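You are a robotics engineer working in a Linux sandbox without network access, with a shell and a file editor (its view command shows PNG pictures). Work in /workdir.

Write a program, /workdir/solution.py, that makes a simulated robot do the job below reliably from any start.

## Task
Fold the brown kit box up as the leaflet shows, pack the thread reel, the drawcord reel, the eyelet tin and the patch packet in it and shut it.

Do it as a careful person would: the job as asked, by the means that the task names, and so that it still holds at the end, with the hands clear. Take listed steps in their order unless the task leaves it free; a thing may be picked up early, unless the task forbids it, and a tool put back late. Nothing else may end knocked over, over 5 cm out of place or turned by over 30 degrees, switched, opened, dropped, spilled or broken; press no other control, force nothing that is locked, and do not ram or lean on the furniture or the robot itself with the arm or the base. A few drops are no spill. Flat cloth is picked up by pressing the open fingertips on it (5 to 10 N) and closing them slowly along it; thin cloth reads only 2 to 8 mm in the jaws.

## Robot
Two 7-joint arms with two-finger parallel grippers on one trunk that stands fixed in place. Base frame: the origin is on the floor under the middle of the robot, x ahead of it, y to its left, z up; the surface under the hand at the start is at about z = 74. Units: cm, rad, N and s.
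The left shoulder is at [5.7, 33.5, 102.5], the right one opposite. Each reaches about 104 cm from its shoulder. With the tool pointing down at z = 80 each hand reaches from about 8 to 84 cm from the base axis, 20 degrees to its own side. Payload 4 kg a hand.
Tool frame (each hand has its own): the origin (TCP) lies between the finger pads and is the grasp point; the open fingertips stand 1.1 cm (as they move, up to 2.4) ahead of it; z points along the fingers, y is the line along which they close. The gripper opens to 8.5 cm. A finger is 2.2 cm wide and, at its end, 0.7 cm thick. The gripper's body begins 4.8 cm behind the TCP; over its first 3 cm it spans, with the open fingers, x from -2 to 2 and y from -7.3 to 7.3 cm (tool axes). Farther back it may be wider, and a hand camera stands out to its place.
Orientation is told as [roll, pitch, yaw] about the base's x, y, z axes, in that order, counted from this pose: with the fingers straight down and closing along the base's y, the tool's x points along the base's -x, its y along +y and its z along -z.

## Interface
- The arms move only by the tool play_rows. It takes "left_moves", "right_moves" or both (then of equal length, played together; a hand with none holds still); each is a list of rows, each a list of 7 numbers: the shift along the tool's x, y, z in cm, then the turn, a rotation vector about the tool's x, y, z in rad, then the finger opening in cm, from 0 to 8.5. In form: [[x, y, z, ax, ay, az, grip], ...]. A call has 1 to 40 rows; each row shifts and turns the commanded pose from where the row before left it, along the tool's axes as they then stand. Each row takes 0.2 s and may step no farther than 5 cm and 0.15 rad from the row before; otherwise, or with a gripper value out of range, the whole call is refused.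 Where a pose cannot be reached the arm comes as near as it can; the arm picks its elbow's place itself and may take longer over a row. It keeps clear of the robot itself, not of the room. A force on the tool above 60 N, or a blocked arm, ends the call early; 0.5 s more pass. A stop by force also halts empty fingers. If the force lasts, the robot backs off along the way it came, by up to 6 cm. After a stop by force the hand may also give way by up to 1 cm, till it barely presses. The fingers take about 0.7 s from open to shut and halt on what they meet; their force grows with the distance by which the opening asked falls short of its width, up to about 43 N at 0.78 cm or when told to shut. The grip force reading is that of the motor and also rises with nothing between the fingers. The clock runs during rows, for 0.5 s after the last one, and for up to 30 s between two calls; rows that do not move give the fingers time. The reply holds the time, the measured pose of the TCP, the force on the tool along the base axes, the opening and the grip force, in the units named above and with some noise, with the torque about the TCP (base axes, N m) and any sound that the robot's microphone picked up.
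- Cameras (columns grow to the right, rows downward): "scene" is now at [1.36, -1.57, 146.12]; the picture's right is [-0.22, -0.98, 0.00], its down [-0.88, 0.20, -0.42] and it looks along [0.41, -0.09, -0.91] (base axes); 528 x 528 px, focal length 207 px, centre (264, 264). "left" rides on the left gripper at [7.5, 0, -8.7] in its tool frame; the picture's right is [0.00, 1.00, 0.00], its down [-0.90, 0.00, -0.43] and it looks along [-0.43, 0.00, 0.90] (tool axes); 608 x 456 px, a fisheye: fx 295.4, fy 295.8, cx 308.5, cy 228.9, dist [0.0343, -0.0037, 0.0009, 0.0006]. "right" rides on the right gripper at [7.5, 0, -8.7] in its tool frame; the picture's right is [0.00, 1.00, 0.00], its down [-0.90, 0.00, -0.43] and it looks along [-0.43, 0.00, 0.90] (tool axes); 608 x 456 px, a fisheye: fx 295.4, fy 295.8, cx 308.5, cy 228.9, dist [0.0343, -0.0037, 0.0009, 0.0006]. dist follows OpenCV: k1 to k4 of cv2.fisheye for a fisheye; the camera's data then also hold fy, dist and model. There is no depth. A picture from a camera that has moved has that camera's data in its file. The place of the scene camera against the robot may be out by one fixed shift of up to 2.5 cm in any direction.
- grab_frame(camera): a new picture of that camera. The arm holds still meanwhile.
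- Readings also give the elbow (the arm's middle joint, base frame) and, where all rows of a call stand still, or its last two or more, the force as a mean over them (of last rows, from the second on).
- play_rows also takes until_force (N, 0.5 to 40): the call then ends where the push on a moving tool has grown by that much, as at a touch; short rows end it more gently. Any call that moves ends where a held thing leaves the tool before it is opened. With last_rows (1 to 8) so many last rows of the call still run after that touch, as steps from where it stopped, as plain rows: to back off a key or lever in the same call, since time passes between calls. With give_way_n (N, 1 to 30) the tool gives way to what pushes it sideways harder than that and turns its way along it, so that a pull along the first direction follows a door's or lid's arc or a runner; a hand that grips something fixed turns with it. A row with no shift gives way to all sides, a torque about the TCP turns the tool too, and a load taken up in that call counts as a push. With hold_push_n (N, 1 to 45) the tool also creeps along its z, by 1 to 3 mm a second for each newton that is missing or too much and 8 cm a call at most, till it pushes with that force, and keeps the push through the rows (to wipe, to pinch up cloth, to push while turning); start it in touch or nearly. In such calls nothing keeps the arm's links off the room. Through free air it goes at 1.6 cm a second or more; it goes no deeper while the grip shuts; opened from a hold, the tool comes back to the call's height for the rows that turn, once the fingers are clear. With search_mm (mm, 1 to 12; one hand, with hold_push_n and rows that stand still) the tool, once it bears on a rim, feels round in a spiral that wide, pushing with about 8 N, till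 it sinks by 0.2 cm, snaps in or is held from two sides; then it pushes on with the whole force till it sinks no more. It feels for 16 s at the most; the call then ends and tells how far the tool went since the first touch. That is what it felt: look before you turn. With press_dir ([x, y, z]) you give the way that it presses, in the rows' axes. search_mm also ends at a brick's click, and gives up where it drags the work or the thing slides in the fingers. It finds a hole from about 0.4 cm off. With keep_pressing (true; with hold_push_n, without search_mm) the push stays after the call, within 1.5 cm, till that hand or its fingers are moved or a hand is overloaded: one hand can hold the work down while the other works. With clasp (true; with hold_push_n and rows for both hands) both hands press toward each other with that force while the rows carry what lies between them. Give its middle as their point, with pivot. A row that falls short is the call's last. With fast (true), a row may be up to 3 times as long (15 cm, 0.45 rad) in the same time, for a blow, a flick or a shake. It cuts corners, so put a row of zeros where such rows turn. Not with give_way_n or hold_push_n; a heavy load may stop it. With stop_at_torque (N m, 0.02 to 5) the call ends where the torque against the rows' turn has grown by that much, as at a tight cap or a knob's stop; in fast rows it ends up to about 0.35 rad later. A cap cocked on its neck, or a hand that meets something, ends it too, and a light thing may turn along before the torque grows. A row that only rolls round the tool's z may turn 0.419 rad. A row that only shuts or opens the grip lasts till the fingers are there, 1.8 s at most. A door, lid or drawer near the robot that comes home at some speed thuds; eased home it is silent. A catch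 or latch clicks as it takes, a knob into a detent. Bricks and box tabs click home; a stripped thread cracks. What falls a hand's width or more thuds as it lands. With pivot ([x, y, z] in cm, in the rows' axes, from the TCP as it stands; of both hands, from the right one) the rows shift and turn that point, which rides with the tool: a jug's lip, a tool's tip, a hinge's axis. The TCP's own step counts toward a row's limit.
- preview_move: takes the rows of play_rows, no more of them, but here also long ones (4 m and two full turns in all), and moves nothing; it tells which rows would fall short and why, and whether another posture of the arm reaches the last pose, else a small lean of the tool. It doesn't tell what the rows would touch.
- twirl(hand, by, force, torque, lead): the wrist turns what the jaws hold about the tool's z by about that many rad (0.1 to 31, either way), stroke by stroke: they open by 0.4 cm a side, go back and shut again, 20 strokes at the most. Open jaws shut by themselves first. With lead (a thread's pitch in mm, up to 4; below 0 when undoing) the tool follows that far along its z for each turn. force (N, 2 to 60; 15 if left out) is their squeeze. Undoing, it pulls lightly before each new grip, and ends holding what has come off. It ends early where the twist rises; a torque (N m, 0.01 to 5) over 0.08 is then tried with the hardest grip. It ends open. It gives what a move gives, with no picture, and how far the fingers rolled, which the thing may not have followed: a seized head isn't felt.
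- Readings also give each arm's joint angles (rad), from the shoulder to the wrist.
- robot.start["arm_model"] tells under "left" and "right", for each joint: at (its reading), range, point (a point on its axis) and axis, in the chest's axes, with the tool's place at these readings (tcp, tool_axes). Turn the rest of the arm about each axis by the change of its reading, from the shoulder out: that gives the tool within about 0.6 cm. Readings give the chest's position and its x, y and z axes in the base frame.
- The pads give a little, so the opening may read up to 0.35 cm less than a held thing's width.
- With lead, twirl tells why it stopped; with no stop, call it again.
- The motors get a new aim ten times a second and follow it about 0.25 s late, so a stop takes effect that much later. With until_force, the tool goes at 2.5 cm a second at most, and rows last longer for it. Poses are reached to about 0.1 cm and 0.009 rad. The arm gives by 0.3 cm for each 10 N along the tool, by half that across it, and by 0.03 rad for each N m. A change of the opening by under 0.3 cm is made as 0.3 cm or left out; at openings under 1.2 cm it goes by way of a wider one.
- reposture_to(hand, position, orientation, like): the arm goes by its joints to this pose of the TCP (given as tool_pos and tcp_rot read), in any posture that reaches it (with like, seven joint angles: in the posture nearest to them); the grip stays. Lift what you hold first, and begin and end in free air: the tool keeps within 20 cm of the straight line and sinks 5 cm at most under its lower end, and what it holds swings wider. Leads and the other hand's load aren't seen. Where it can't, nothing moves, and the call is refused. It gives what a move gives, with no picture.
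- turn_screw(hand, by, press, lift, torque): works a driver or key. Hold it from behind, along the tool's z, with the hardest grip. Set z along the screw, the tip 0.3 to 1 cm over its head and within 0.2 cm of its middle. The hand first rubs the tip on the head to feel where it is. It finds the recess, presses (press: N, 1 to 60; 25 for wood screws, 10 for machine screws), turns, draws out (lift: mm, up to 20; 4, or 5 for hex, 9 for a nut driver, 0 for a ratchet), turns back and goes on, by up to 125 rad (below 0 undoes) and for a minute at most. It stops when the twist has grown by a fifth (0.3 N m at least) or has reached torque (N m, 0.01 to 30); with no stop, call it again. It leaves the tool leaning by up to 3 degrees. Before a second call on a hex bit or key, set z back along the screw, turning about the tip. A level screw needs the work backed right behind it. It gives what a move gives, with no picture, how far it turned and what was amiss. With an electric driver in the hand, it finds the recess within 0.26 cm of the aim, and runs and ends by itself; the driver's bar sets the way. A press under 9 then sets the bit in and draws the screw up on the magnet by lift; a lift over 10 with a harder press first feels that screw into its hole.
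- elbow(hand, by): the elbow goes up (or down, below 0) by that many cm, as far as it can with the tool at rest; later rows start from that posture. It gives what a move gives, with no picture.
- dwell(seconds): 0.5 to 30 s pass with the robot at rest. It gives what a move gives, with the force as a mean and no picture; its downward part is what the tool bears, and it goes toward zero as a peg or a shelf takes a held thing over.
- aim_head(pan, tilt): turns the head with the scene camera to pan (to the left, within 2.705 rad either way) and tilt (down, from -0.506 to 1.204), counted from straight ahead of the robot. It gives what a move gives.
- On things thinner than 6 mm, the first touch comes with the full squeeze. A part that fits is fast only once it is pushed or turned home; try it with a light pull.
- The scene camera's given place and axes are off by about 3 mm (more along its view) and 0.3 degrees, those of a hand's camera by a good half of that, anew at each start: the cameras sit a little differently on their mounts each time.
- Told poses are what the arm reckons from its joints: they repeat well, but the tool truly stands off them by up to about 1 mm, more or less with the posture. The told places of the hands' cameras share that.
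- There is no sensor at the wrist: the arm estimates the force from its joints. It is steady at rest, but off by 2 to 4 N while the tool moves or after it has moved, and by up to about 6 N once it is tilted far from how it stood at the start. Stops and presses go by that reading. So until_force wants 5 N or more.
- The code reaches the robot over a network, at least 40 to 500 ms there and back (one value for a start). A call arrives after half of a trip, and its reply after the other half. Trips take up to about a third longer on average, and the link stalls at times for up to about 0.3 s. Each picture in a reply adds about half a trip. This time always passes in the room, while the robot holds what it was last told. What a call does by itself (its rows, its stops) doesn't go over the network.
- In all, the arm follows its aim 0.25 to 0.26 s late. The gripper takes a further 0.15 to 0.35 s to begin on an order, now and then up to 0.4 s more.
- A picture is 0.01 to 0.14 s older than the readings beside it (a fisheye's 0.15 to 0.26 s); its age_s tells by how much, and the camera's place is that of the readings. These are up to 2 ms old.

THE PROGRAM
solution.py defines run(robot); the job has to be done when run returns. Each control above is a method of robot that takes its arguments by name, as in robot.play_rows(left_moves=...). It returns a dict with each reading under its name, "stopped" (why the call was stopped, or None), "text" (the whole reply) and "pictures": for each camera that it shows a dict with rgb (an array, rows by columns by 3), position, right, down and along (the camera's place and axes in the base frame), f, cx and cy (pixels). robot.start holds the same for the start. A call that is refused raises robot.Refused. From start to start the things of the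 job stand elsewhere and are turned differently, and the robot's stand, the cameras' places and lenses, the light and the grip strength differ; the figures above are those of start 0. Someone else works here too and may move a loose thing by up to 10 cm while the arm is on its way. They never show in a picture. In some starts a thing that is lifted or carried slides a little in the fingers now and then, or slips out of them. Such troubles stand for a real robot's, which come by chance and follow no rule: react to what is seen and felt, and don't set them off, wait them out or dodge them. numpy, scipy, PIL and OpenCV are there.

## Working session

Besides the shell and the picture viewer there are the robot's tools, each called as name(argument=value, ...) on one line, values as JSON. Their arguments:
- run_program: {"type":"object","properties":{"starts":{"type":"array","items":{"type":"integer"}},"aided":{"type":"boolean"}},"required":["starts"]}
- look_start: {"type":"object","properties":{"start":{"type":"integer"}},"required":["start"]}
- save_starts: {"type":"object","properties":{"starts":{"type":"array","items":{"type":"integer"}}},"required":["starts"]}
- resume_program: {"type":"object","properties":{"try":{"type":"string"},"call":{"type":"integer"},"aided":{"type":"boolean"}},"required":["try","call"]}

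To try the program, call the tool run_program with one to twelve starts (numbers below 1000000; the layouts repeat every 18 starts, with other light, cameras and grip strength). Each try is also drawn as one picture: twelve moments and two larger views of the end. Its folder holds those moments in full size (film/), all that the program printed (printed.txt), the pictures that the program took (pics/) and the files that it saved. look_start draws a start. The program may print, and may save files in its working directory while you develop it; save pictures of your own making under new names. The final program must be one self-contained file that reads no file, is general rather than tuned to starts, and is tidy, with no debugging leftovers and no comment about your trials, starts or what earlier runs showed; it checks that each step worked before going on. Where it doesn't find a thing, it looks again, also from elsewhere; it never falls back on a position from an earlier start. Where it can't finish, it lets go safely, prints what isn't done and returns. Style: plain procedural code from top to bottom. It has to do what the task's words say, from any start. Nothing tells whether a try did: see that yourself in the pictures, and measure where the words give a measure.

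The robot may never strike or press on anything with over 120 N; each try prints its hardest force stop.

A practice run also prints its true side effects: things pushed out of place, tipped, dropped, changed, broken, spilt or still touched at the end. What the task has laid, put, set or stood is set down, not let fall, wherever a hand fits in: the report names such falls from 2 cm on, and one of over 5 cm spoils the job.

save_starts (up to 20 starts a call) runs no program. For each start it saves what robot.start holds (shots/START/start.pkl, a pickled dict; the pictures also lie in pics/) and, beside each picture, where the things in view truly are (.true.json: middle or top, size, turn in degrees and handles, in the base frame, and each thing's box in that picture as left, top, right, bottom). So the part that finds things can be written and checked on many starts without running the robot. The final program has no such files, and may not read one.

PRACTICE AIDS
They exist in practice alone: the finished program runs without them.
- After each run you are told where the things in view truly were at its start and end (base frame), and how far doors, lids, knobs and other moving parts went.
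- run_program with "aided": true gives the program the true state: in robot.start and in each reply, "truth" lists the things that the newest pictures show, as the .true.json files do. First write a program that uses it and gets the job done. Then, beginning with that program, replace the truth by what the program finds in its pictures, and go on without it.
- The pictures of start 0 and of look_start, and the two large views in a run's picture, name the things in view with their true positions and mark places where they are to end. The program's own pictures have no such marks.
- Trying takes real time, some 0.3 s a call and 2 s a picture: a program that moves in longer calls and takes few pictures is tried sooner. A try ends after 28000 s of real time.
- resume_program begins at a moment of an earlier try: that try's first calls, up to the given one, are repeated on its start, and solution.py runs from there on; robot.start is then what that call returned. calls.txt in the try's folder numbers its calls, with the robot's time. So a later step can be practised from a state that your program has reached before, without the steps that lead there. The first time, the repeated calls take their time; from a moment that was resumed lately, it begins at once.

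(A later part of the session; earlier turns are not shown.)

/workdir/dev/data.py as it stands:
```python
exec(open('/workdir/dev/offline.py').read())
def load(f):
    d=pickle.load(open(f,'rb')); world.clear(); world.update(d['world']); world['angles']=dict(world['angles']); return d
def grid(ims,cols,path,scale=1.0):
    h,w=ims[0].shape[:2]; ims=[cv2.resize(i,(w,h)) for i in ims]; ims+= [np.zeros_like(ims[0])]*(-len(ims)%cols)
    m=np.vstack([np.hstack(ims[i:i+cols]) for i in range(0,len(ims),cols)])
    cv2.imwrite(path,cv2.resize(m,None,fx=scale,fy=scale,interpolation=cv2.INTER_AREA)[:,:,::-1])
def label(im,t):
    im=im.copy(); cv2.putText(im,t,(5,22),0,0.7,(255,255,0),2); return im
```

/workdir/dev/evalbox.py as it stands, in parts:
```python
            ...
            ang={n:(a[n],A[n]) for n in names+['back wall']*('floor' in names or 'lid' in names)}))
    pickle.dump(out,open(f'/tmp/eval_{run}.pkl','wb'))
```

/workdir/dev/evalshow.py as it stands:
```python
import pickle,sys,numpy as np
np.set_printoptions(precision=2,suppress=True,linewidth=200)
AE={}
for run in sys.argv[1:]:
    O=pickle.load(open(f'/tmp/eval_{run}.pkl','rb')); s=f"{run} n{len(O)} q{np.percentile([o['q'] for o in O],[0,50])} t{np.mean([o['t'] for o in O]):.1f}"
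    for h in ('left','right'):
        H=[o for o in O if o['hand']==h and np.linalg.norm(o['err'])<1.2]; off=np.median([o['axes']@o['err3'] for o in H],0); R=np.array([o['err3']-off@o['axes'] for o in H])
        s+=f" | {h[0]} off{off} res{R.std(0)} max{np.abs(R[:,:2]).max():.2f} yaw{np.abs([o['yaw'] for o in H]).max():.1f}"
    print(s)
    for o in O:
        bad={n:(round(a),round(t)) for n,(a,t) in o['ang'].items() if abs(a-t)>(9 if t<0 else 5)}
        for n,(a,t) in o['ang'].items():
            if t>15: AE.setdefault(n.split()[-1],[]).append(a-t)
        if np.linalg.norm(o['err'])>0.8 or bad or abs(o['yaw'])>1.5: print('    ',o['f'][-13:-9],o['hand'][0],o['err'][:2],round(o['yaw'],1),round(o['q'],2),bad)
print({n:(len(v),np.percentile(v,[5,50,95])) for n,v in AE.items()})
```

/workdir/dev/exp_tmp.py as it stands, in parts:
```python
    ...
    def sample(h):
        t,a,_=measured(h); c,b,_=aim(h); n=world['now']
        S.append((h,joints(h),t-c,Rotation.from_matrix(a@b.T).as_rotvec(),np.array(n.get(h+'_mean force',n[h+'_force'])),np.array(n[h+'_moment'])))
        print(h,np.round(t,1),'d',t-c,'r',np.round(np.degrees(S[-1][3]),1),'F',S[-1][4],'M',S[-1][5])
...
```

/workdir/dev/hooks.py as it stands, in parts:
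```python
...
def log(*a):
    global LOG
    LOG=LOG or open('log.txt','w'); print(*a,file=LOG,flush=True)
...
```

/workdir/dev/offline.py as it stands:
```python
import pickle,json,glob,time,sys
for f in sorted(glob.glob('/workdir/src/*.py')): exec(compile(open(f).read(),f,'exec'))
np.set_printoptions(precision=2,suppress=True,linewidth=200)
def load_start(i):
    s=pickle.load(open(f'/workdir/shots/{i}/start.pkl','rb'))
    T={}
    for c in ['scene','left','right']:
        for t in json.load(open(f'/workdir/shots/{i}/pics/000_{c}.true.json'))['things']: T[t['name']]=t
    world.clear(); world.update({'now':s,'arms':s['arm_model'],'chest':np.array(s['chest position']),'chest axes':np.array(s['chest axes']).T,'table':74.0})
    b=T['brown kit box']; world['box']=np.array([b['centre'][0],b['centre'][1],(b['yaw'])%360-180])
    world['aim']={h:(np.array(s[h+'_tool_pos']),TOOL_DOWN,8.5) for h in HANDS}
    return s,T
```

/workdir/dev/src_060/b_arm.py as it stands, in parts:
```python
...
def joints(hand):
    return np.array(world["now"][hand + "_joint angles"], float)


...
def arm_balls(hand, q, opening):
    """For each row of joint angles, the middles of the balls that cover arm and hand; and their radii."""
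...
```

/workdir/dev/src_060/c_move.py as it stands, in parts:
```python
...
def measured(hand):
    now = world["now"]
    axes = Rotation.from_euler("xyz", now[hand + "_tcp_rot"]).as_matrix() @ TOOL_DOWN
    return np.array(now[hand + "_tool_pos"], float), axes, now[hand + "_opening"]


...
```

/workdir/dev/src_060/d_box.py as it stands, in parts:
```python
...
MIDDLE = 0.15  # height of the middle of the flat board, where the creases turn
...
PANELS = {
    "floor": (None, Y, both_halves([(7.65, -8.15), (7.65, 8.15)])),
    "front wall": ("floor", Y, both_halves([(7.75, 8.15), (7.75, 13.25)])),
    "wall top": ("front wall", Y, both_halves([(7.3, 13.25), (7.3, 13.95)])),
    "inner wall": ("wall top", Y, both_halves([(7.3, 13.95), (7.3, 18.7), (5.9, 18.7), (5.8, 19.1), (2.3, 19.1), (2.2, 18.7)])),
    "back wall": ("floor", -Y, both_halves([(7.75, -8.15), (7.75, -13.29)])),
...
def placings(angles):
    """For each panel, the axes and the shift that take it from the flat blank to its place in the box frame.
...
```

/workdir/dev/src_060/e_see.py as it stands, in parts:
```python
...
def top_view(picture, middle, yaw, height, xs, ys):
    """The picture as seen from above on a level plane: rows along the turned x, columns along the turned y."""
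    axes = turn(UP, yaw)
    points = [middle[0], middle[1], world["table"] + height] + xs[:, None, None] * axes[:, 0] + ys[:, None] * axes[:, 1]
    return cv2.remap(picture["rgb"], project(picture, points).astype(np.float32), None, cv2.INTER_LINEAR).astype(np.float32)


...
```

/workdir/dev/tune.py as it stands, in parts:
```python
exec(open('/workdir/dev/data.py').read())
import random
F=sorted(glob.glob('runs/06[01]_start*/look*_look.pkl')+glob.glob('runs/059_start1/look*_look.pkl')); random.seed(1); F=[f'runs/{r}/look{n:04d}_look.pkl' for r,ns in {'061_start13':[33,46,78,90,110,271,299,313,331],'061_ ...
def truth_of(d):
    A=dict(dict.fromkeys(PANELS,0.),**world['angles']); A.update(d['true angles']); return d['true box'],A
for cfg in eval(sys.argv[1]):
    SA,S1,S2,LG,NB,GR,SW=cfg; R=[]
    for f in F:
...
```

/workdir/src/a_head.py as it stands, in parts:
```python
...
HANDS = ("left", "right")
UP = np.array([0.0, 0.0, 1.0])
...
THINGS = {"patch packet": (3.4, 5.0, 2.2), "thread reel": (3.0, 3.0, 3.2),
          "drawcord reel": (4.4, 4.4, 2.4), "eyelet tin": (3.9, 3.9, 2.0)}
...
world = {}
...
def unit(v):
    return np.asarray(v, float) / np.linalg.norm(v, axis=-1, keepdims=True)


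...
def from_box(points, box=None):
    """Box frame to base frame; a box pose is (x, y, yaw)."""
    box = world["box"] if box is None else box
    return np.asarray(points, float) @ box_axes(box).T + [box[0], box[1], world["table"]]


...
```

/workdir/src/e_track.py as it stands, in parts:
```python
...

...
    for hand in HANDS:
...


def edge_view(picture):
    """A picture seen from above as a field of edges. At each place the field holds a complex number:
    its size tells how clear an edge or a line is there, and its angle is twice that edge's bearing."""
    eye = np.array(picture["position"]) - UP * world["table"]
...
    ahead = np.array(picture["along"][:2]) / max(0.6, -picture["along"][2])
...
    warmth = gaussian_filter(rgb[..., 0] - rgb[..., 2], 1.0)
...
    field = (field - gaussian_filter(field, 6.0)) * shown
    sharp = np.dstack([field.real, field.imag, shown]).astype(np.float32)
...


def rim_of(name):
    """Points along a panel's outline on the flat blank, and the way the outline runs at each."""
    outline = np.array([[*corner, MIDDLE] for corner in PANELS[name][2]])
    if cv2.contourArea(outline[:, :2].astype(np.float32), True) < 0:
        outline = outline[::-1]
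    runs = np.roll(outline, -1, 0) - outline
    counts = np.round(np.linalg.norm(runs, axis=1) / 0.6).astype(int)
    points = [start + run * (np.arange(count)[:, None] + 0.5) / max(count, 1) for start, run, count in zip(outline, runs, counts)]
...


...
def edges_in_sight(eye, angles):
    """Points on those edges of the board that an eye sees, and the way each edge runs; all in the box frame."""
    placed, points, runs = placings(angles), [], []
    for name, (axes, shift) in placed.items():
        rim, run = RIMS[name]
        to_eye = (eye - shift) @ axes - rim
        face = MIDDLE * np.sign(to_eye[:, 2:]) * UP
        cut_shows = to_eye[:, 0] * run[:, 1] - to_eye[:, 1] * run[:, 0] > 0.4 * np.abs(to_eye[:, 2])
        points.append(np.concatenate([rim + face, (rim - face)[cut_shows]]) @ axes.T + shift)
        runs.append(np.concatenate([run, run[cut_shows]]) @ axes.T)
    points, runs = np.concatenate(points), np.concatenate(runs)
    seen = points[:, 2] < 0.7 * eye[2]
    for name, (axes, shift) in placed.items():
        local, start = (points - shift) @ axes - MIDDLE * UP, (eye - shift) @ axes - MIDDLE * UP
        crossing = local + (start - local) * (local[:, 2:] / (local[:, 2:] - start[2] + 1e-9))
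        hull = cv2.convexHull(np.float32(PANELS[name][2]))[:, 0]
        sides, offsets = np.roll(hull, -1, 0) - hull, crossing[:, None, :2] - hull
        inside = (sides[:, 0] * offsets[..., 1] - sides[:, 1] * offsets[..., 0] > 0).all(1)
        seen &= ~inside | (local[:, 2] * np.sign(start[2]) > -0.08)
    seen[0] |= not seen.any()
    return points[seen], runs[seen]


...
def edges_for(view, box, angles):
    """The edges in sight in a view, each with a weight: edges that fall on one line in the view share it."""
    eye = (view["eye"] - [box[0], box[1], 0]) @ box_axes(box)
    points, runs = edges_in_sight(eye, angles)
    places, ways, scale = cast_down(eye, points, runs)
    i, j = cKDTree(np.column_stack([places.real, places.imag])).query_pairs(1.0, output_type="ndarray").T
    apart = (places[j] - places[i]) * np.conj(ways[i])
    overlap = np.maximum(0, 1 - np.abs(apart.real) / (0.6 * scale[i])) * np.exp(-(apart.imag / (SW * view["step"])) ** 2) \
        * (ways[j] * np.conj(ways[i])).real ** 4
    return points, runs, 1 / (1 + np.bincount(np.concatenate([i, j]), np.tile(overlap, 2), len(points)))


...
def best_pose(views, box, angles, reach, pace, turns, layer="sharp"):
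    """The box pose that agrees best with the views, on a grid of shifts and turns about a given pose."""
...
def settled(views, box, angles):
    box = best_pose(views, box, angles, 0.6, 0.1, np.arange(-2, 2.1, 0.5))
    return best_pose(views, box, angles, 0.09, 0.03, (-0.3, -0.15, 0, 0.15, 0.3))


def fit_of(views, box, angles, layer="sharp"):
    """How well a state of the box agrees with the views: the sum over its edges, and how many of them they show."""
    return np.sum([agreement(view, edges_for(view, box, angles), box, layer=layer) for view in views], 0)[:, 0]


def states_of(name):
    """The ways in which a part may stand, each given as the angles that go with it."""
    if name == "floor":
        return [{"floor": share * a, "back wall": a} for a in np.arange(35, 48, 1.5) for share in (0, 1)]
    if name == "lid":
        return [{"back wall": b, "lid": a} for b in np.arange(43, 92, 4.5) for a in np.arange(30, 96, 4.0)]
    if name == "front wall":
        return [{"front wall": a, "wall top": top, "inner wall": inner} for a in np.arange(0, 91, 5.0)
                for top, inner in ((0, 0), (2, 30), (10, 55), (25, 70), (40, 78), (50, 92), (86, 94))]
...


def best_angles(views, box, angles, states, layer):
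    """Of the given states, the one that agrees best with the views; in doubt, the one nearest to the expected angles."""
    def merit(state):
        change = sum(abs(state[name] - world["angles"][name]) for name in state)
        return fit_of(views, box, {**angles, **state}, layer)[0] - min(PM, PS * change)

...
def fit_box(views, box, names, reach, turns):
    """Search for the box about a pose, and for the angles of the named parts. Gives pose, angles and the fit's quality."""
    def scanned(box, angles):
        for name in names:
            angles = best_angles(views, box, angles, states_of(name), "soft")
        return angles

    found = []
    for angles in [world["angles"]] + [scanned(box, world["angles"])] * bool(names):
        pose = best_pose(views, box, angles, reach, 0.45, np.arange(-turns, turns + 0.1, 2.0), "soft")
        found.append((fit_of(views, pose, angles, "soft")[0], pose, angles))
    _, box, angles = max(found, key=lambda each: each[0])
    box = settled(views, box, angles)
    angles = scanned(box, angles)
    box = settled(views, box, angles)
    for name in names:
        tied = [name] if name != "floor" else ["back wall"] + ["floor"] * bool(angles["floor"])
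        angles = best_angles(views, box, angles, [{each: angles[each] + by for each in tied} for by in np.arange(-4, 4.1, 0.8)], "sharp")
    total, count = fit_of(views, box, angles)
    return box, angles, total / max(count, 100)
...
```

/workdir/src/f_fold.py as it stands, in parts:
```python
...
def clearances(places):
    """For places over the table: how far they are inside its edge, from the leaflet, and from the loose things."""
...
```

View /workdir/pics/m.png

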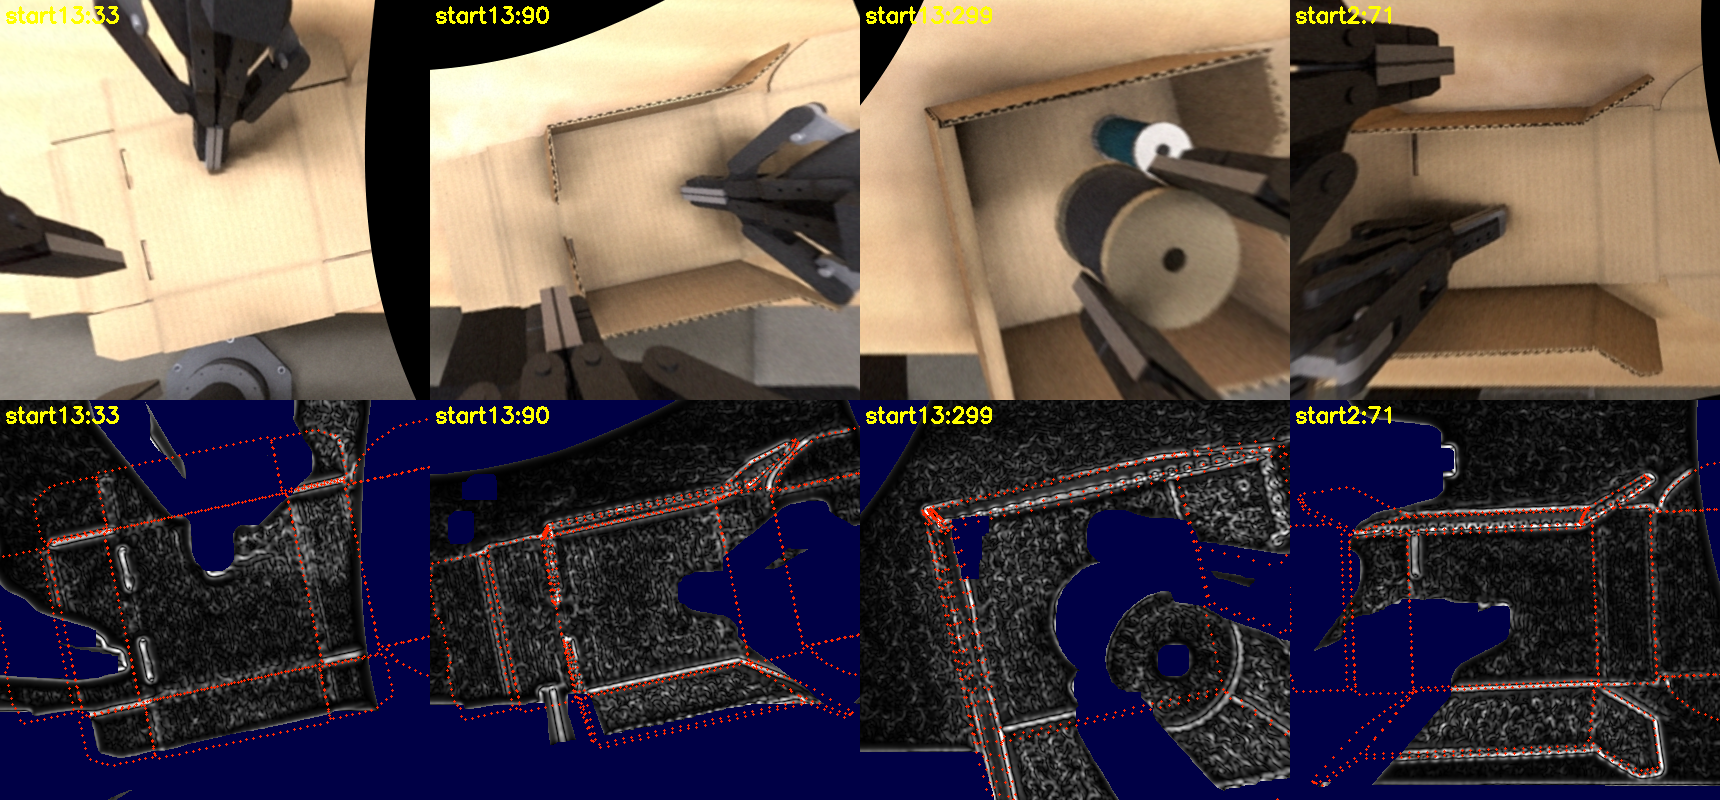

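```bash
cd /workdir && python - <<'E'
p='src/e_track.py'; s=open(p).read()
a=s.index("def edge_view"); b=s.index("def rim_of")
s=s[:a]+'''def hidden_by_robot(eye, xs, ys):
    """Which places of the table the arms and hands may hide from an eye."""
    rays = unit(np.stack(np.broadcast_arrays(xs[::6, None], ys[::6], world["table"]), -1) - eye)
    hidden = np.zeros(rays.shape[:2], bool)
    for hand in HANDS:
        middles, radii = arm_balls(hand, joints(hand)[None], measured(hand)[2])
        distances = np.linalg.norm(middles[0] - eye, axis=1)
        cones = np.sqrt(np.maximum(0, 1 - ((radii + 0.8) / distances) ** 2))
        hidden |= ((rays @ unit(middles[0] - eye).T > cones) & (distances > radii + 3)).any(2)
    return cv2.resize(np.uint8(hidden), (len(ys), len(xs)))


def edge_view(picture):
    """A picture seen from above as a field of edges. At each place the field holds a complex number:
    its size tells how clear an edge or a line is there, and its angle is twice that edge's bearing."""
    eye = np.array(picture["position"]) - UP * world["table"]
    step, grid = eye[2] / 230, np.arange(756)
    ahead = np.array(picture["along"][:2]) / max(0.6, -picture["along"][2])
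    corner = eye[:2] + 0.6 * eye[2] * ahead - grid.mean() * step
    rgb = top_view(picture, corner, 0.0, 0.0, grid * step, grid * step)
    light, field, strength = np.log(rgb + 15).mean(2), 0, 0
    for bearing in np.exp(1j * np.radians(np.arange(0, 180, 15))):
        offsets = (np.arange(-12, 13)[:, None] + 1j * np.arange(-12, 13)) / bearing
        along, across = offsets.real / SA, offsets.imag
        steps = across * np.exp(-(along ** 2 + (across / S1) ** 2) / 2)
        lines = (1 - (across / S2) ** 2) * np.exp(-(along ** 2 + (across / S2) ** 2) / 2)
        energy = sum(gain * cv2.filter2D(light, -1, (kernel - kernel.mean()) / np.abs(kernel).sum()) ** 2 for gain, kernel in ((1, steps), (LG, lines)))
        field, strength = field + np.complex64(bearing ** 2) * energy, strength + energy
    warmth = gaussian_filter(rgb[..., 0] - rgb[..., 2], 1.0)
    not_card = cv2.morphologyEx(np.uint8(warmth < 0.3 * np.percentile(warmth, 97)), cv2.MORPH_OPEN, np.ones((7, 7)))
    blind = not_card & hidden_by_robot(picture["position"], corner[0] + grid * step, corner[1] + grid * step) | (gaussian_filter(rgb.max(2), 1.0) < 5)
    shown = (cv2.dilate(blind, np.ones((13, 13))) | cv2.erode(not_card, np.ones((9, 9)))) == 0
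    grain = np.median(strength[shown]) if shown.any() else 1.0
    field = field / (gaussian_filter(strength, NB) + GR * grain)
    field = (field - gaussian_filter(field, 6.0)) * shown
    sharp = np.dstack([field.real, field.imag, shown]).astype(np.float32)
    return {"eye": eye, "corner": corner, "step": step, "sharp": sharp, "soft": cv2.GaussianBlur(sharp, (0, 0), 0.18 / step)}


'''+s[b:]
s=s.replace('''    return np.concatenate(points), np.repeat(unit(runs), counts, 0)
''','''    slots = [[x * sign, 7.45, MIDDLE] for x in np.arange(2.5, 5.7, 0.6) for sign in (1, -1)] * (name == "floor")
    return np.vstack([*points, *slots]), np.vstack([np.repeat(unit(runs), counts, 0), *[X] * len(slots)])
''')
s=s.replace("SW=4.0\n","SA,S1,S2,LG,NB,GR,SW=4.5,1.3,1.8,2.0,4.0,1.5,3.5\n")
s=s.replace('''    return [{name: a} for a in np.arange(-54 * ("ear" in name), 126, 3.0)]''','''    if "side" in name and world["angles"][name.replace("side", "front ear")] > 45:
        return [{name: a} for a in np.arange(76, 99, 3.0)]
    if "side" in name:
        ears = name.replace("side", "front ear"), name.replace("side", "back ear")
        return [{name: a, **dict.fromkeys(ears, -33.0 * (a > 70))} for a in np.arange(0, 126, 3.0)]
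    return [{name: a} for a in np.arange(-45 * ("ear" in name), 126, 3.0)]''')
s=s.replace("min(3.0, 0.06 * change)","min(PM, PS * change)")
s+="PM,PS=3.0,0.1\n"
open(p,'w').write(s)
p='dev/evalbox.py'; s=open(p).read()
s=s.replace("        if 'side' in ''.join(names[:1]): names+=[names[0].split()[0]+e for e in (' front ear',' back ear')]\n","")
open(p,'w').write(s)
p='dev/tune.py'; s=open(p).read()
s=s.replace("F=random.sample(F,44)","F=[f'runs/{r}/look{n:04d}_look.pkl' for r,ns in {'061_start13':[33,46,78,90,110,271,299,313,331],'061_start5':[16,111,292,320],'059_start1':[102,229,349],'061_start2':[112,333]}.items() for n in ns]+random.sample(F,10)").replace("DIL,NB,GR,CW,BW_=cfg","SA,S1,S2,LG,NB,GR,SW=cfg")
open(p,'w').write(s)
E
export OMP_NUM_THREADS=1; python dev/tune.py '[(4.5,1.3,1.8,2,4,1.5,3.5),(4.5,1.3,1.8,2,4,0.5,3.5),(4.5,1.3,1.8,2,4,4,3.5),(4.5,1.3,1.8,2,7,1.5,3.5),(4.5,1.3,1.8,2,2.5,1.5,3.5)]' > /tmp/a.txt 2>&1 & python dev/tune.py '[(6,1.3,1.8,2,4,1.5,3.5),(4.5,1.0,1.4,2,4,1.5,3.5),(4.5,1.7,2.4,2,4,1.5,3.5),(4.5,1.3,1.8,5,4,1.5,3.5),(4.5,1.3,1.8,0.7,4,1.5,3.5)]' > /tmp/b.txt 2>&1; wait; cat /tmp/a.txt /tmp/b.txt | tail -12
```

```text
(4.5, 1.3, 1.8, 2, 4, 1.5, 3.5) shifted [0.52 0.7  0.83] turned [0.25 0.43 0.85]
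(4.5, 1.3, 1.8, 2, 4, 0.5, 3.5) shifted [0.53 0.7  0.82] turned [0.25 0.41 0.82]
(4.5, 1.3, 1.8, 2, 4, 4, 3.5) shifted [0.53 0.7  0.84] turned [0.25 0.45 0.83]
(4.5, 1.3, 1.8, 2, 7, 1.5, 3.5) shifted [0.53 0.72 0.92] turned [0.25 0.52 0.97]
(4.5, 1.3, 1.8, 2, 2.5, 1.5, 3.5) shifted [0.52 0.7  0.71] turned [0.27 0.39 0.81]
(6, 1.3, 1.8, 2, 4, 1.5, 3.5) shifted [0.52 0.7  0.84] turned [0.25 0.44 0.87]
(4.5, 1.0, 1.4, 2, 4, 1.5, 3.5) shifted [0.53 0.69 0.82] turned [0.24 0.43 0.73]
(4.5, 1.7, 2.4, 2, 4, 1.5, 3.5) shifted [0.51 0.74 0.85] turned [0.26 0.44 0.72]
(4.5, 1.3, 1.8, 5, 4, 1.5, 3.5) shifted [0.52 0.8  0.84] turned [0.26 0.48 0.77]
(4.5, 1.3, 1.8, 0.7, 4, 1.5, 3.5) shifted [0.55 0.68 0.77] turned [0.28 0.42 0.79]
```

```bash
cd /workdir && python - <<'E'
p='src/e_track.py'; s=open(p).read()
s=s.replace("=4.5,1.3,1.8,2.0,4.0,1.5,3.5","=5,1.3,1.8,1.5,2.8,1.0,3.5")
a=s.index("    found = []"); b=s.index("    _, box, angles = max(found")
s=s[:a]+'''    found = []
    for angles in [world["angles"]] + [scanned(box, world["angles"])] * bool(names):
        for far, pace, span, trust in ((1.5, 0.3, 4, 1.3), (reach, 0.45, turns, 1.0)):
            pose = best_pose(views, box, angles, far, pace, np.arange(-span, span + 0.1, 2.0), "soft")
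            found.append((trust * fit_of(views, pose, angles, "soft")[0], pose, angles))
'''+s[b:]
open(p,'w').write(s)
E
export OMP_NUM_THREADS=1; (python dev/evalbox.py 061_start2 061_start13 061_start4 2>&1 | tail -2 & python dev/evalbox.py 061_start5 059_start1 060_start8 2>&1 | tail -2; wait); python dev/evalshow.py 061_start2 061_start13 061_start5 059_start1 061_start4 060_start8
```

```text
061_start2 n39 q[0.16 0.24] t1.3 | l off[-0.09  0.15  0.45] res[0.12 0.18 0.18] max0.52 yaw1.0 | r off[ 0.1   0.22 -0.19] res[0.08 0.1  0.11] max0.26 yaw1.0
     0249 r [-0.08  0.07] 0.2 0.36 {'far wing': (104, 99)}
061_start13 n38 q[0.12 0.23] t1.3 | l off[-0.19 -0.18  0.48] res[0.11 0.16 0.18] max0.51 yaw2.1 | r off[-0.05 -0.34 -0.21] res[0.05 0.1  0.07] max0.25 yaw0.4
     0285 l [0.41 0.65] 2.1 0.12 {}
061_start5 n38 q[0.13 0.24] t1.3 | l off[-0.09  0.12 -0.3 ] res[0.08 0.11 0.15] max0.34 yaw0.9 | r off[-0.04 -0.2   0.  ] res[0.06 0.12 0.1 ] max0.28 yaw0.7
     0091 l [-0.26  0.01] -0.4 0.22 {'near side': (80, 85)}
     0187 r [ 0.13 -0.21] -0.2 0.3 {'near wing': (5, 0)}
059_start1 n42 q[0.15 0.25] t1.3 | l off[ 0.13 -0.03  0.15] res[0.09 0.21 0.19] max0.55 yaw0.7 | r off[-0.09 -0.11  0.13] res[0.11 0.14 0.14] max0.34 yaw1.0
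     0074 l [-0.05  0.15] -0.4 0.3 {'near front ear': (97, 91)}
     0081 l [ 0.17 -0.07] 0.0 0.28 {'near front ear': (97, 91), 'far front ear': (103, 98)}
061_start4 n31 q[0.16 0.26] t1.4 | l off[-0.23  0.   -0.02] res[0.08 0.09 0.06] max0.25 yaw0.4 | r off[-0.11 -0.17  0.  ] res[0.06 0.09 0.08] max0.18 yaw0.6
     0123 l [-0.2   0.36] 0.4 0.21 {'near front ear': (-3, -38), 'near side': (84, 92)}
     0135 l [-0.03  0.28] 0.1 0.27 {'near front ear': (93, 86), 'far front ear': (93, 1)}
     0157 l [-0.1   0.29] 0.2 0.28 {'far front ear': (94, 4)}
     0179 l [-0.05  0.28] 0.0 0.28 {'near front ear': (93, 86)}
060_start8 n24 q[0.16 0.23] t1.4 | l off[-0.18  0.16  0.16] res[0.08 0.17 0.09] max0.37 yaw0.4 | r off[ 0.01 -0.2  -0.53] res[0.09 0.06 0.1 ] max0.30 yaw0.9
     0008 r [0.75 0.37] 0.5 0.18 {}
     0118 l [-0.08  0.17] -0.0 0.28 {'near front ear': (96, 85)}
{'side': (73, array([-4.08,  0.  ,  3.4 ])), 'ear': (31, array([-2.  ,  1.1 ,  7.45])), 'floor': (20, array([-0.5 ,  0.  ,  2.58])), 'wall': (28, array([-0.8 ,  0.  ,  1.77])), 'wing': (16, array([1.75, 2.8 , 4.12])), 'flap': (4, array([-2.41, -1.75, -0.84])), 'lid': (4, array([0.15, 0.45, 1.69]))}
```

```bash
cd /workdir && python - <<'E'
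p='src/e_track.py'; s=open(p).read()
s=s.replace('''    placed, points, runs = placings(angles), [], []''','''    placed, points, runs, weights = placings(angles), [], [], []''')
s=s.replace('''    points, runs = np.concatenate(points), np.concatenate(runs)
''','''        weights.append(np.concatenate([np.where(cut_shows, IWT, 1.0), np.ones(cut_shows.sum())]))
    points, runs, weights = np.concatenate(points), np.concatenate(runs), np.concatenate(weights)
''').replace("return points[seen], runs[seen]","return points[seen], runs[seen], weights[seen]").replace("points, runs = edges_in_sight","points, runs, weights = edges_in_sight")
s=s.replace("return points, runs, 1 / (1 + np.bincount(np.concatenate([i, j]), np.tile(overlap, 2), len(points)))","return points, runs, weights / np.maximum(1, weights + np.bincount(np.r_[i, j], np.tile(overlap, 2) * weights[np.r_[j, i]], len(points)))")
s+="IWT=1.0\n"
open(p,'w').write(s)
E
cat > dev/tune2.py <<'E'
exec(open('/workdir/dev/data.py').read())
def truth_of(d):
    A=dict(dict.fromkeys(PANELS,0.),**world['angles']); A.update(d['true angles']); return d['true box'],A
L=[]
for run in ['061_start2','061_start13','061_start5','059_start1']:
    O=pickle.load(open(f'/tmp/eval_{run}.pkl','rb'))
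    off={h:np.median([o['axes']@o['err3'] for o in O[:16] if o['hand']==h],0) for h in HANDS}
    L+=[(o['f'],off[o['hand']]@o['axes'],o['names']) for k,o in enumerate(O) if any(t>15 and n.split()[-1] in('wing','side','flap') and len(o['names'])==1 for n,(a,t) in o['ang'].items()) or k%9==8]
for cfg in eval(sys.argv[1]):
    SA,S1,S2,LG,NB,GR,SW,IWT=cfg; E={}; P=[]
    for f,off,names in L:
        d=load(f); b,A=truth_of(d); p=dict(d['pics'][0]); p['position']=np.array(p['position'])-off; v=edge_view(p); s=settled([v],b,A); c=np.array([0,-7 if A['floor']<10 else -18,0]); P.append(np.linalg.norm(from_box(c,s)-from_box(c,b)))
        if len(names)==1 and names[0] not in('floor','lid') and A[names[0]]>15:
            n=names[0]; world['angles']=A; PS=0; a=best_angles([v],s,A,[{n:A[n]+x} for x in np.arange(-9,9,0.5)],'sharp'); E.setdefault(n.split()[-1],[]).append(a[n]-A[n])
    print(cfg,'pose',np.percentile(P,[50,90,100]),{n:np.array([np.mean(v),np.std(v)]) for n,v in E.items()},flush=True)
E
export OMP_NUM_THREADS=1; python dev/tune2.py '[(5,1.3,1.8,1.5,2.8,1,3.5,1),(5,1.3,1.8,1.5,2.8,1,3.5,0.3),(5,1.3,1.8,1.5,2.8,1,2.5,1),(5,1.3,1.8,4,2.8,1,3.5,1)]' > /tmp/a.txt 2>&1 & python dev/tune2.py '[(5,1.0,1.4,1.5,2.8,1,3,1),(5,1.0,1.4,1.5,2.8,1,3,0.3),(5,0.9,1.6,3,2.5,1,3,0.5),(5,1.3,1.8,1.5,2.8,1,3.5,0)]' > /tmp/b.txt 2>&1; wait; cat /tmp/a.txt /tmp/b.txt | tail -12 | sed 's/array//g'
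```

```text
(5, 1.3, 1.8, 1.5, 2.8, 1, 3.5, 1) pose [0.13 0.27 0.4 ] {'side': ([0.69, 0.7 ]), 'wing': ([2.03, 0.84]), 'flap': ([-0.75,  0.25])}
(5, 1.3, 1.8, 1.5, 2.8, 1, 3.5, 0.3) pose [0.12 0.26 0.42] {'side': ([-0.5 ,  0.35]), 'wing': ([0.62, 0.41]), 'flap': ([-1.  ,  0.61])}
(5, 1.3, 1.8, 1.5, 2.8, 1, 2.5, 1) pose [0.13 0.27 0.4 ] {'side': ([0.75, 0.61]), 'wing': ([2.  , 0.81]), 'flap': ([-0.62,  0.22])}
(5, 1.3, 1.8, 4, 2.8, 1, 3.5, 1) pose [0.18 0.28 0.42] {'side': ([0.06, 0.3 ]), 'wing': ([0.72, 0.35]), 'flap': ([-3.38,  0.22])}
(5, 1.0, 1.4, 1.5, 2.8, 1, 3, 1) pose [0.12 0.28 0.4 ] {'side': ([1.  , 0.94]), 'wing': ([2.28, 1.17]), 'flap': ([-0.25,  0.25])}
(5, 1.0, 1.4, 1.5, 2.8, 1, 3, 0.3) pose [0.11 0.28 0.42] {'side': ([-0.56,  0.46]), 'wing': ([0.28, 0.3 ]), 'flap': ([-0.38,  0.41])}
(5, 0.9, 1.6, 3, 2.5, 1, 3, 0.5) pose [0.15 0.26 0.42] {'side': ([0.06, 0.3 ]), 'wing': ([1.  , 0.68]), 'flap': ([-3.25,  0.25])}
(5, 1.3, 1.8, 1.5, 2.8, 1, 3.5, 0) pose [0.12 0.26 0.58] {'side': ([-0.69,  0.43]), 'wing': ([0.09, 0.32]), 'flap': ([-2.62,  0.65])}
```

```bash
cd /workdir && python - <<'E'
p='src/e_track.py'; s=open(p).read()
for a,b in (("/ SA,","/ 5,"),("/ S1)","/ 1.15)"),("/ S2)","/ 1.6)"),("(LG, lines)","(1.5, lines)"),("strength, NB) + GR * grain","strength, 2.8) + grain"),("(SW * view","(3.2 * view"),("IWT, 1.0","0.3, 1.0"),("min(PM, PS * change)","min(2.0, 0.06 * change)")): assert a in s,a; s=s.replace(a,b)
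s=s[:s.index("SA,S1,S2")]
open(p,'w').write(s)
E
grep -h -B4 -A3 "FAILED" runs/059_start1/log.txt | grep -i "pack\|FAILED" | cut -c1-150 | head -8
cat > /tmp/a.py <<'E'
exec(open('dev/data.py').read())
ims=[]
for i in range(18):
    s,T=load_start(i); p=s['pictures']['left']; c=np.mean([T[n]['centre'][:2] for n in THINGS],0); g=np.arange(-14,14,0.125)
    ims.append(label(top_view(p,c,180,2.2,g,g).astype(np.uint8),str(i)))
for f in ['061_start13/look0282','061_start13/look0318','061_start5/look0325','061_start2/look0338','059_start1/look0382','061_start5/look0311']:
    run,n=f.split('/look'); fs=sorted(glob.glob(f'runs/{run}/look*thing.pkl'),key=lambda x:abs(int(x[-14:-10])-int(n))); d=load(fs[0]); p=d['pics'][0]; c=d['truth'][d['name']]['centre'][:2]
    ims.append(label(top_view(p,c,180,2.2,g,g).astype(np.uint8),run[-3:]))
grid(ims,8,'pics/m.png',1.0)
E
python /tmp/a.py
```

```text
#329 pack<g l[-12.4  35.4   4.5] F[3 0 1] w5.40 g0
#330 pack<g l[-12.5  35.3   0.6] F[0 1 2] w5.40 g0
#331 pack<g l[-12.4  35.3   0.6] F[0 0 0] w3.00 g18
#332 pack<g l[-12.4  35.4   6.6] F[ 2 -2  0] w2.64 g0 STOP stopped in row 5 (left hand): the held thing left the tool; the commanded pose is now the m
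   FAILED stopped in row 5 (left hand): the held thing left the tool; the commanded pose is now the measured one
```

View /workdir/pics/m.png

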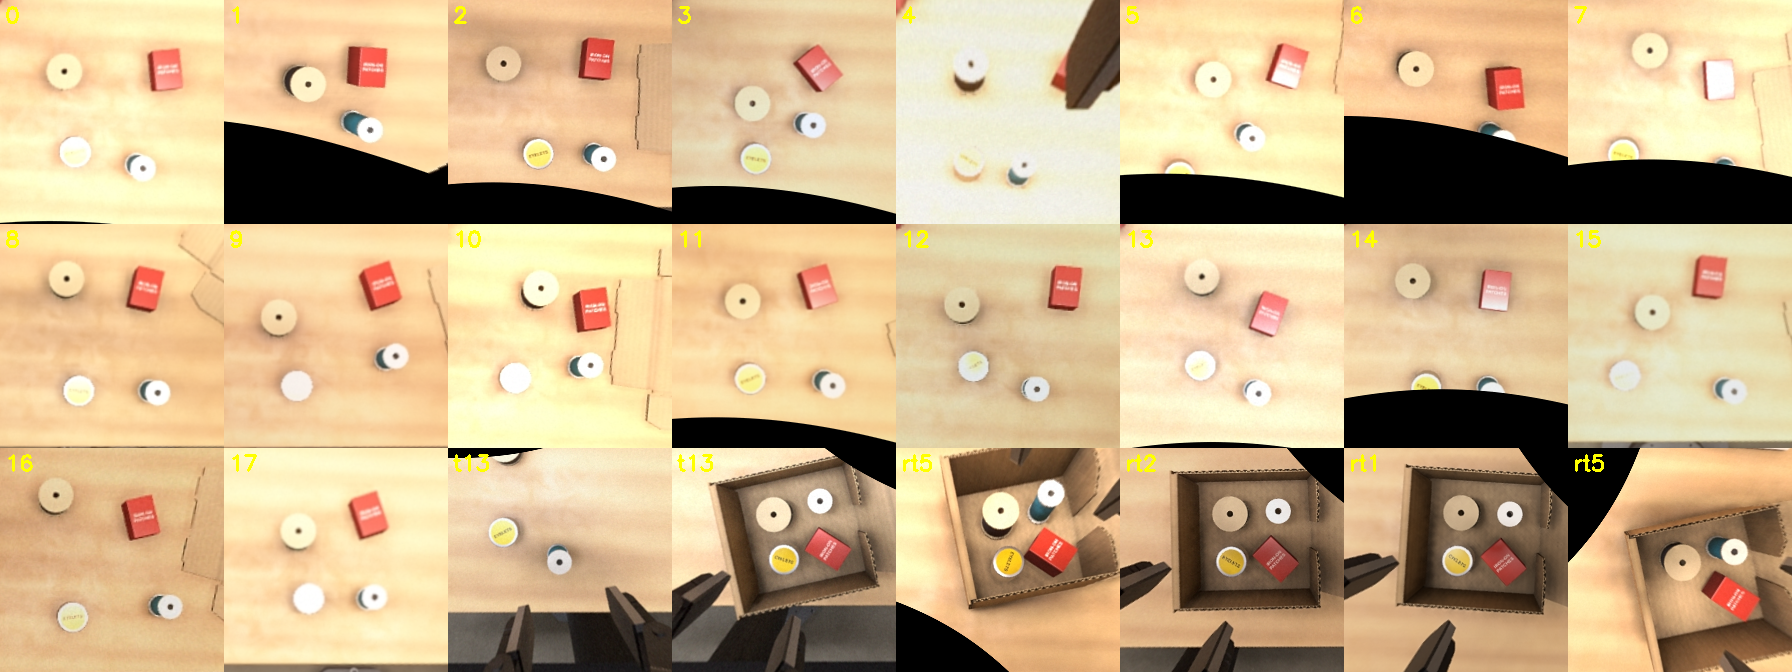

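```bash
cd /workdir && cat > src/e_things.py <<'E'


# ---------------------------------------------------------------------------- seeing the things

def seen_level(picture, middle, reach, height):
    """A picture seen from above at some height: the places of its pixels, the logarithms of their
    colours, and how far each colour is from those of wood and card (0 to 1)."""
    ticks = np.arange(-reach, reach, 0.12)
    places = middle[:2] + np.stack(np.meshgrid(ticks, ticks, indexing="ij"), -1)
    rgb = gaussian_filter(top_view(picture, middle, 0.0, height, ticks, ticks), (0.7, 0.7, 0))
    logs, whole = np.log(rgb + 15), np.log(picture["rgb"][::4, ::4] + 15.0).reshape(-1, 3)
    warmth = whole[:, 0] - whole[:, 2]
    wood = np.median(whole[(warmth > 0.5 * np.percentile(warmth, 90)) & (whole[:, 0] >= np.median(whole[:, 0]))], 0)
    warm, red = logs[..., 0] - logs[..., 2], logs[..., 0] - logs[..., 1]
    pale = 2.2 - 3 * warm / max(wood[0] - wood[2], 0.05)
    hue = 5 * np.abs(red - (wood[0] - wood[1]) - 0.4 * (warm - wood[0] + wood[2])) - 0.7
    return places, logs, np.clip(np.maximum(pale, hue), 0, 1)


def mean_over(layer, patch):
    return cv2.filter2D(np.float32(layer), -1, np.float32(patch / patch.sum()))


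def is_free(places, others):
    """Whether a thing could lie at these places: on the table, before the leaflet and not on one of the others."""
    inside, to_leaflet, _ = clearances(places)
    return (inside > 0) & (to_leaflet > 1) & np.all([np.linalg.norm(places - place[:2], axis=-1) > 2.4 for place in [1e3 * X, *others]], 0)


def find_upright(picture, name, middle, reach, others):
    """The best match of a thing's top by its outline, its colour and, for a reel, its hole. Gives score, place and bearing."""
    width, length, height = THINGS[name]
    places, logs, odd = seen_level(picture, middle, reach, height)
    slopes = gaussian_filter(logs, (1, 1, 0), (1, 0, 0)) + 1j * gaussian_filter(logs, (1, 1, 0), (0, 1, 0))
    field = (slopes ** 2).sum(2)
    field /= gaussian_filter(np.abs(field), 2.5) + 4e-4
    offsets = 0.12 * (np.arange(-40, 41)[:, None] + 1j * np.arange(-40, 41))
    hole = np.clip(mean_over(logs[..., 1], np.abs(np.abs(offsets) - 0.9) < 0.25) - mean_over(logs[..., 1], np.abs(offsets) < 0.25), 0, 0.5) / 0.5
    best, free = (0.0, middle, 0.0), is_free(places, others)
    for bearing in np.arange(0, 180, 3.0 if reach < 5 else 10.0) if length > width else [0.0]:
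        turned = offsets * np.exp(-1j * np.radians(bearing))
        out = np.maximum(np.abs(turned.real) - length / 2, np.abs(turned.imag) - width / 2) if length > width else np.abs(offsets) - width / 2
        rim, doubled = np.exp(-(out / 0.12) ** 2), np.exp(2j * np.arctan2(*np.gradient(out)[::-1]))
        outline = sum(cv2.filter2D(np.float32(part(field)), -1, np.float32(part(doubled) * rim / rim.sum())) for part in (np.real, np.imag))
        colour = hole if "reel" in name else np.clip(2 * mean_over(odd, out < 0), 0, 1) * (1 - hole ** 2)
        score = outline * colour * np.clip(1.5 - 1.6 * mean_over(odd, np.abs(out - 1.3) < 0.5), 0, 1) * free
        at = np.unravel_index(score.argmax(), score.shape)
        best = max(best, (score[at], np.array([*places[at], world["table"]]), bearing), key=lambda each: each[0])
    return best
E
cat > dev/evalthings.py <<'E'
exec(open('/workdir/dev/data.py').read())
R={}; k=int(sys.argv[1]); F=sorted(glob.glob('runs/0[56]*/look*_all.pkl')); seen=set(); G=[]
for f in F:
    d=pickle.load(open(f,'rb')); key=(f.split('_')[1],round(d['world']['angles']['front wall']/60),round(d['world']['angles']['back wall']/30))
    if key not in seen and 'leaflet' in d['world']: seen.add(key); G.append(f)
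G=G if k==0 else sorted(glob.glob('runs/0[56]*/look*_thing.pkl'))
for f in G:
    d=load(f); t=time.time()
    for n in ([d['name']] if k else THINGS):
        if n not in d['truth']: continue
        T=d['truth'][n]; c=np.array([*T['centre'][:2],74.]); mid,reach=(c+[2,-3,0],14) if k else (np.array([52,0,74.]),45)
        others=[np.array(d['truth'][m]['centre']) for m in list(THINGS)[:list(THINGS).index(n)] if m in d['truth']]
        s,p,b=max((find_upright(pic,n,mid,reach,others) for pic in d['pics']),key=lambda x:x[0]); fs,fp,_=max((find_upright(pic,n,mid,reach,others+[c]) for pic in d['pics']),key=lambda x:x[0])
        e=np.linalg.norm(p-c); R.setdefault(n,[]).append((s,fs,e,abs((b-T['yaw'])%180-90) if 'packet' in n else 0))
        if e>0.9 or fs>0.7*s: print('  ',f[5:-4],n,round(s,2),round(fs,2),fp[:2],round(e,1),T.get('tilt'))
for n,v in R.items(): v=np.array(v); print(n,len(v),'true',np.percentile(v[:,0],[0,10,50]),'false',np.percentile(v[:,1],[50,100]),'err',np.percentile(v[:,2],[50,100]),v[:,3].max().round())
E
export OMP_NUM_THREADS=1; python dev/evalthings.py 0 > /tmp/a.txt 2>&1 & python dev/evalthings.py 1 > /tmp/b.txt 2>&1; wait; tail -n 14 /tmp/a.txt /tmp/b.txt
```

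```text
==> /tmp/a.txt <==
   060_start2/look0238_all eyelet tin 0.9 0.78 [74.8  20.76] 0.2 0
   060_start5/look0162_all eyelet tin 0.95 0.72 [65.32 28.08] 0.3 0
   060_start5/look0199_all eyelet tin 0.85 0.65 [65.32 28.08] 0.1 0
   060_start5/look0236_all eyelet tin 0.94 0.69 [65.32 28.08] 0.1 0
   060_start6/look0160_all eyelet tin 0.89 0.66 [65.32 30.36] 0.3 0
   060_start6/look0197_all eyelet tin 0.86 0.71 [65.68 30.96] 1.0 0
   060_start6/look0234_all eyelet tin 0.9 0.68 [65.68 30.96] 0.3 0
   060_start8/look0111_all eyelet tin 0.93 0.71 [75.52 29.16] 0.2 0
   060_start8/look0234_all eyelet tin 0.93 0.72 [75.4  31.08] 0.1 0
   061_start5/look0125_all eyelet tin 0.96 0.7 [65.8  30.96] 0.3 0
patch packet 47 true [1.15 1.18 1.3 ] false [0.76 0.87] err [0.16 0.73] 5.0
thread reel 47 true [0.77 1.33 1.63] false [0.41 0.57] err [0.11 0.54] 0.0
drawcord reel 47 true [1.42 1.61 1.68] false [0.46 0.74] err [0.18 0.34] 0.0
eyelet tin 47 true [0.77 0.79 0.9 ] false [0.66 0.84] err [0.18 1.05] 0.0

==> /tmp/b.txt <==
   061_start2/look0285_thing patch packet 1.25 0.89 [65.46 -7.26] 0.1 0
patch packet 8 true [1.21 1.24 1.36] false [0.66 0.89] err [0.28 0.4 ] 4.0
thread reel 9 true [1.77 1.78 1.97] false [0.4  0.59] err [0.23 0.37] 0.0
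drawcord reel 8 true [1.06 1.1  1.54] false [0.31 0.37] err [0.24 0.57] 0.0
eyelet tin 8 true [0.81 0.87 1.12] false [0.46 0.71] err [0.27 0.66] 0.0
```

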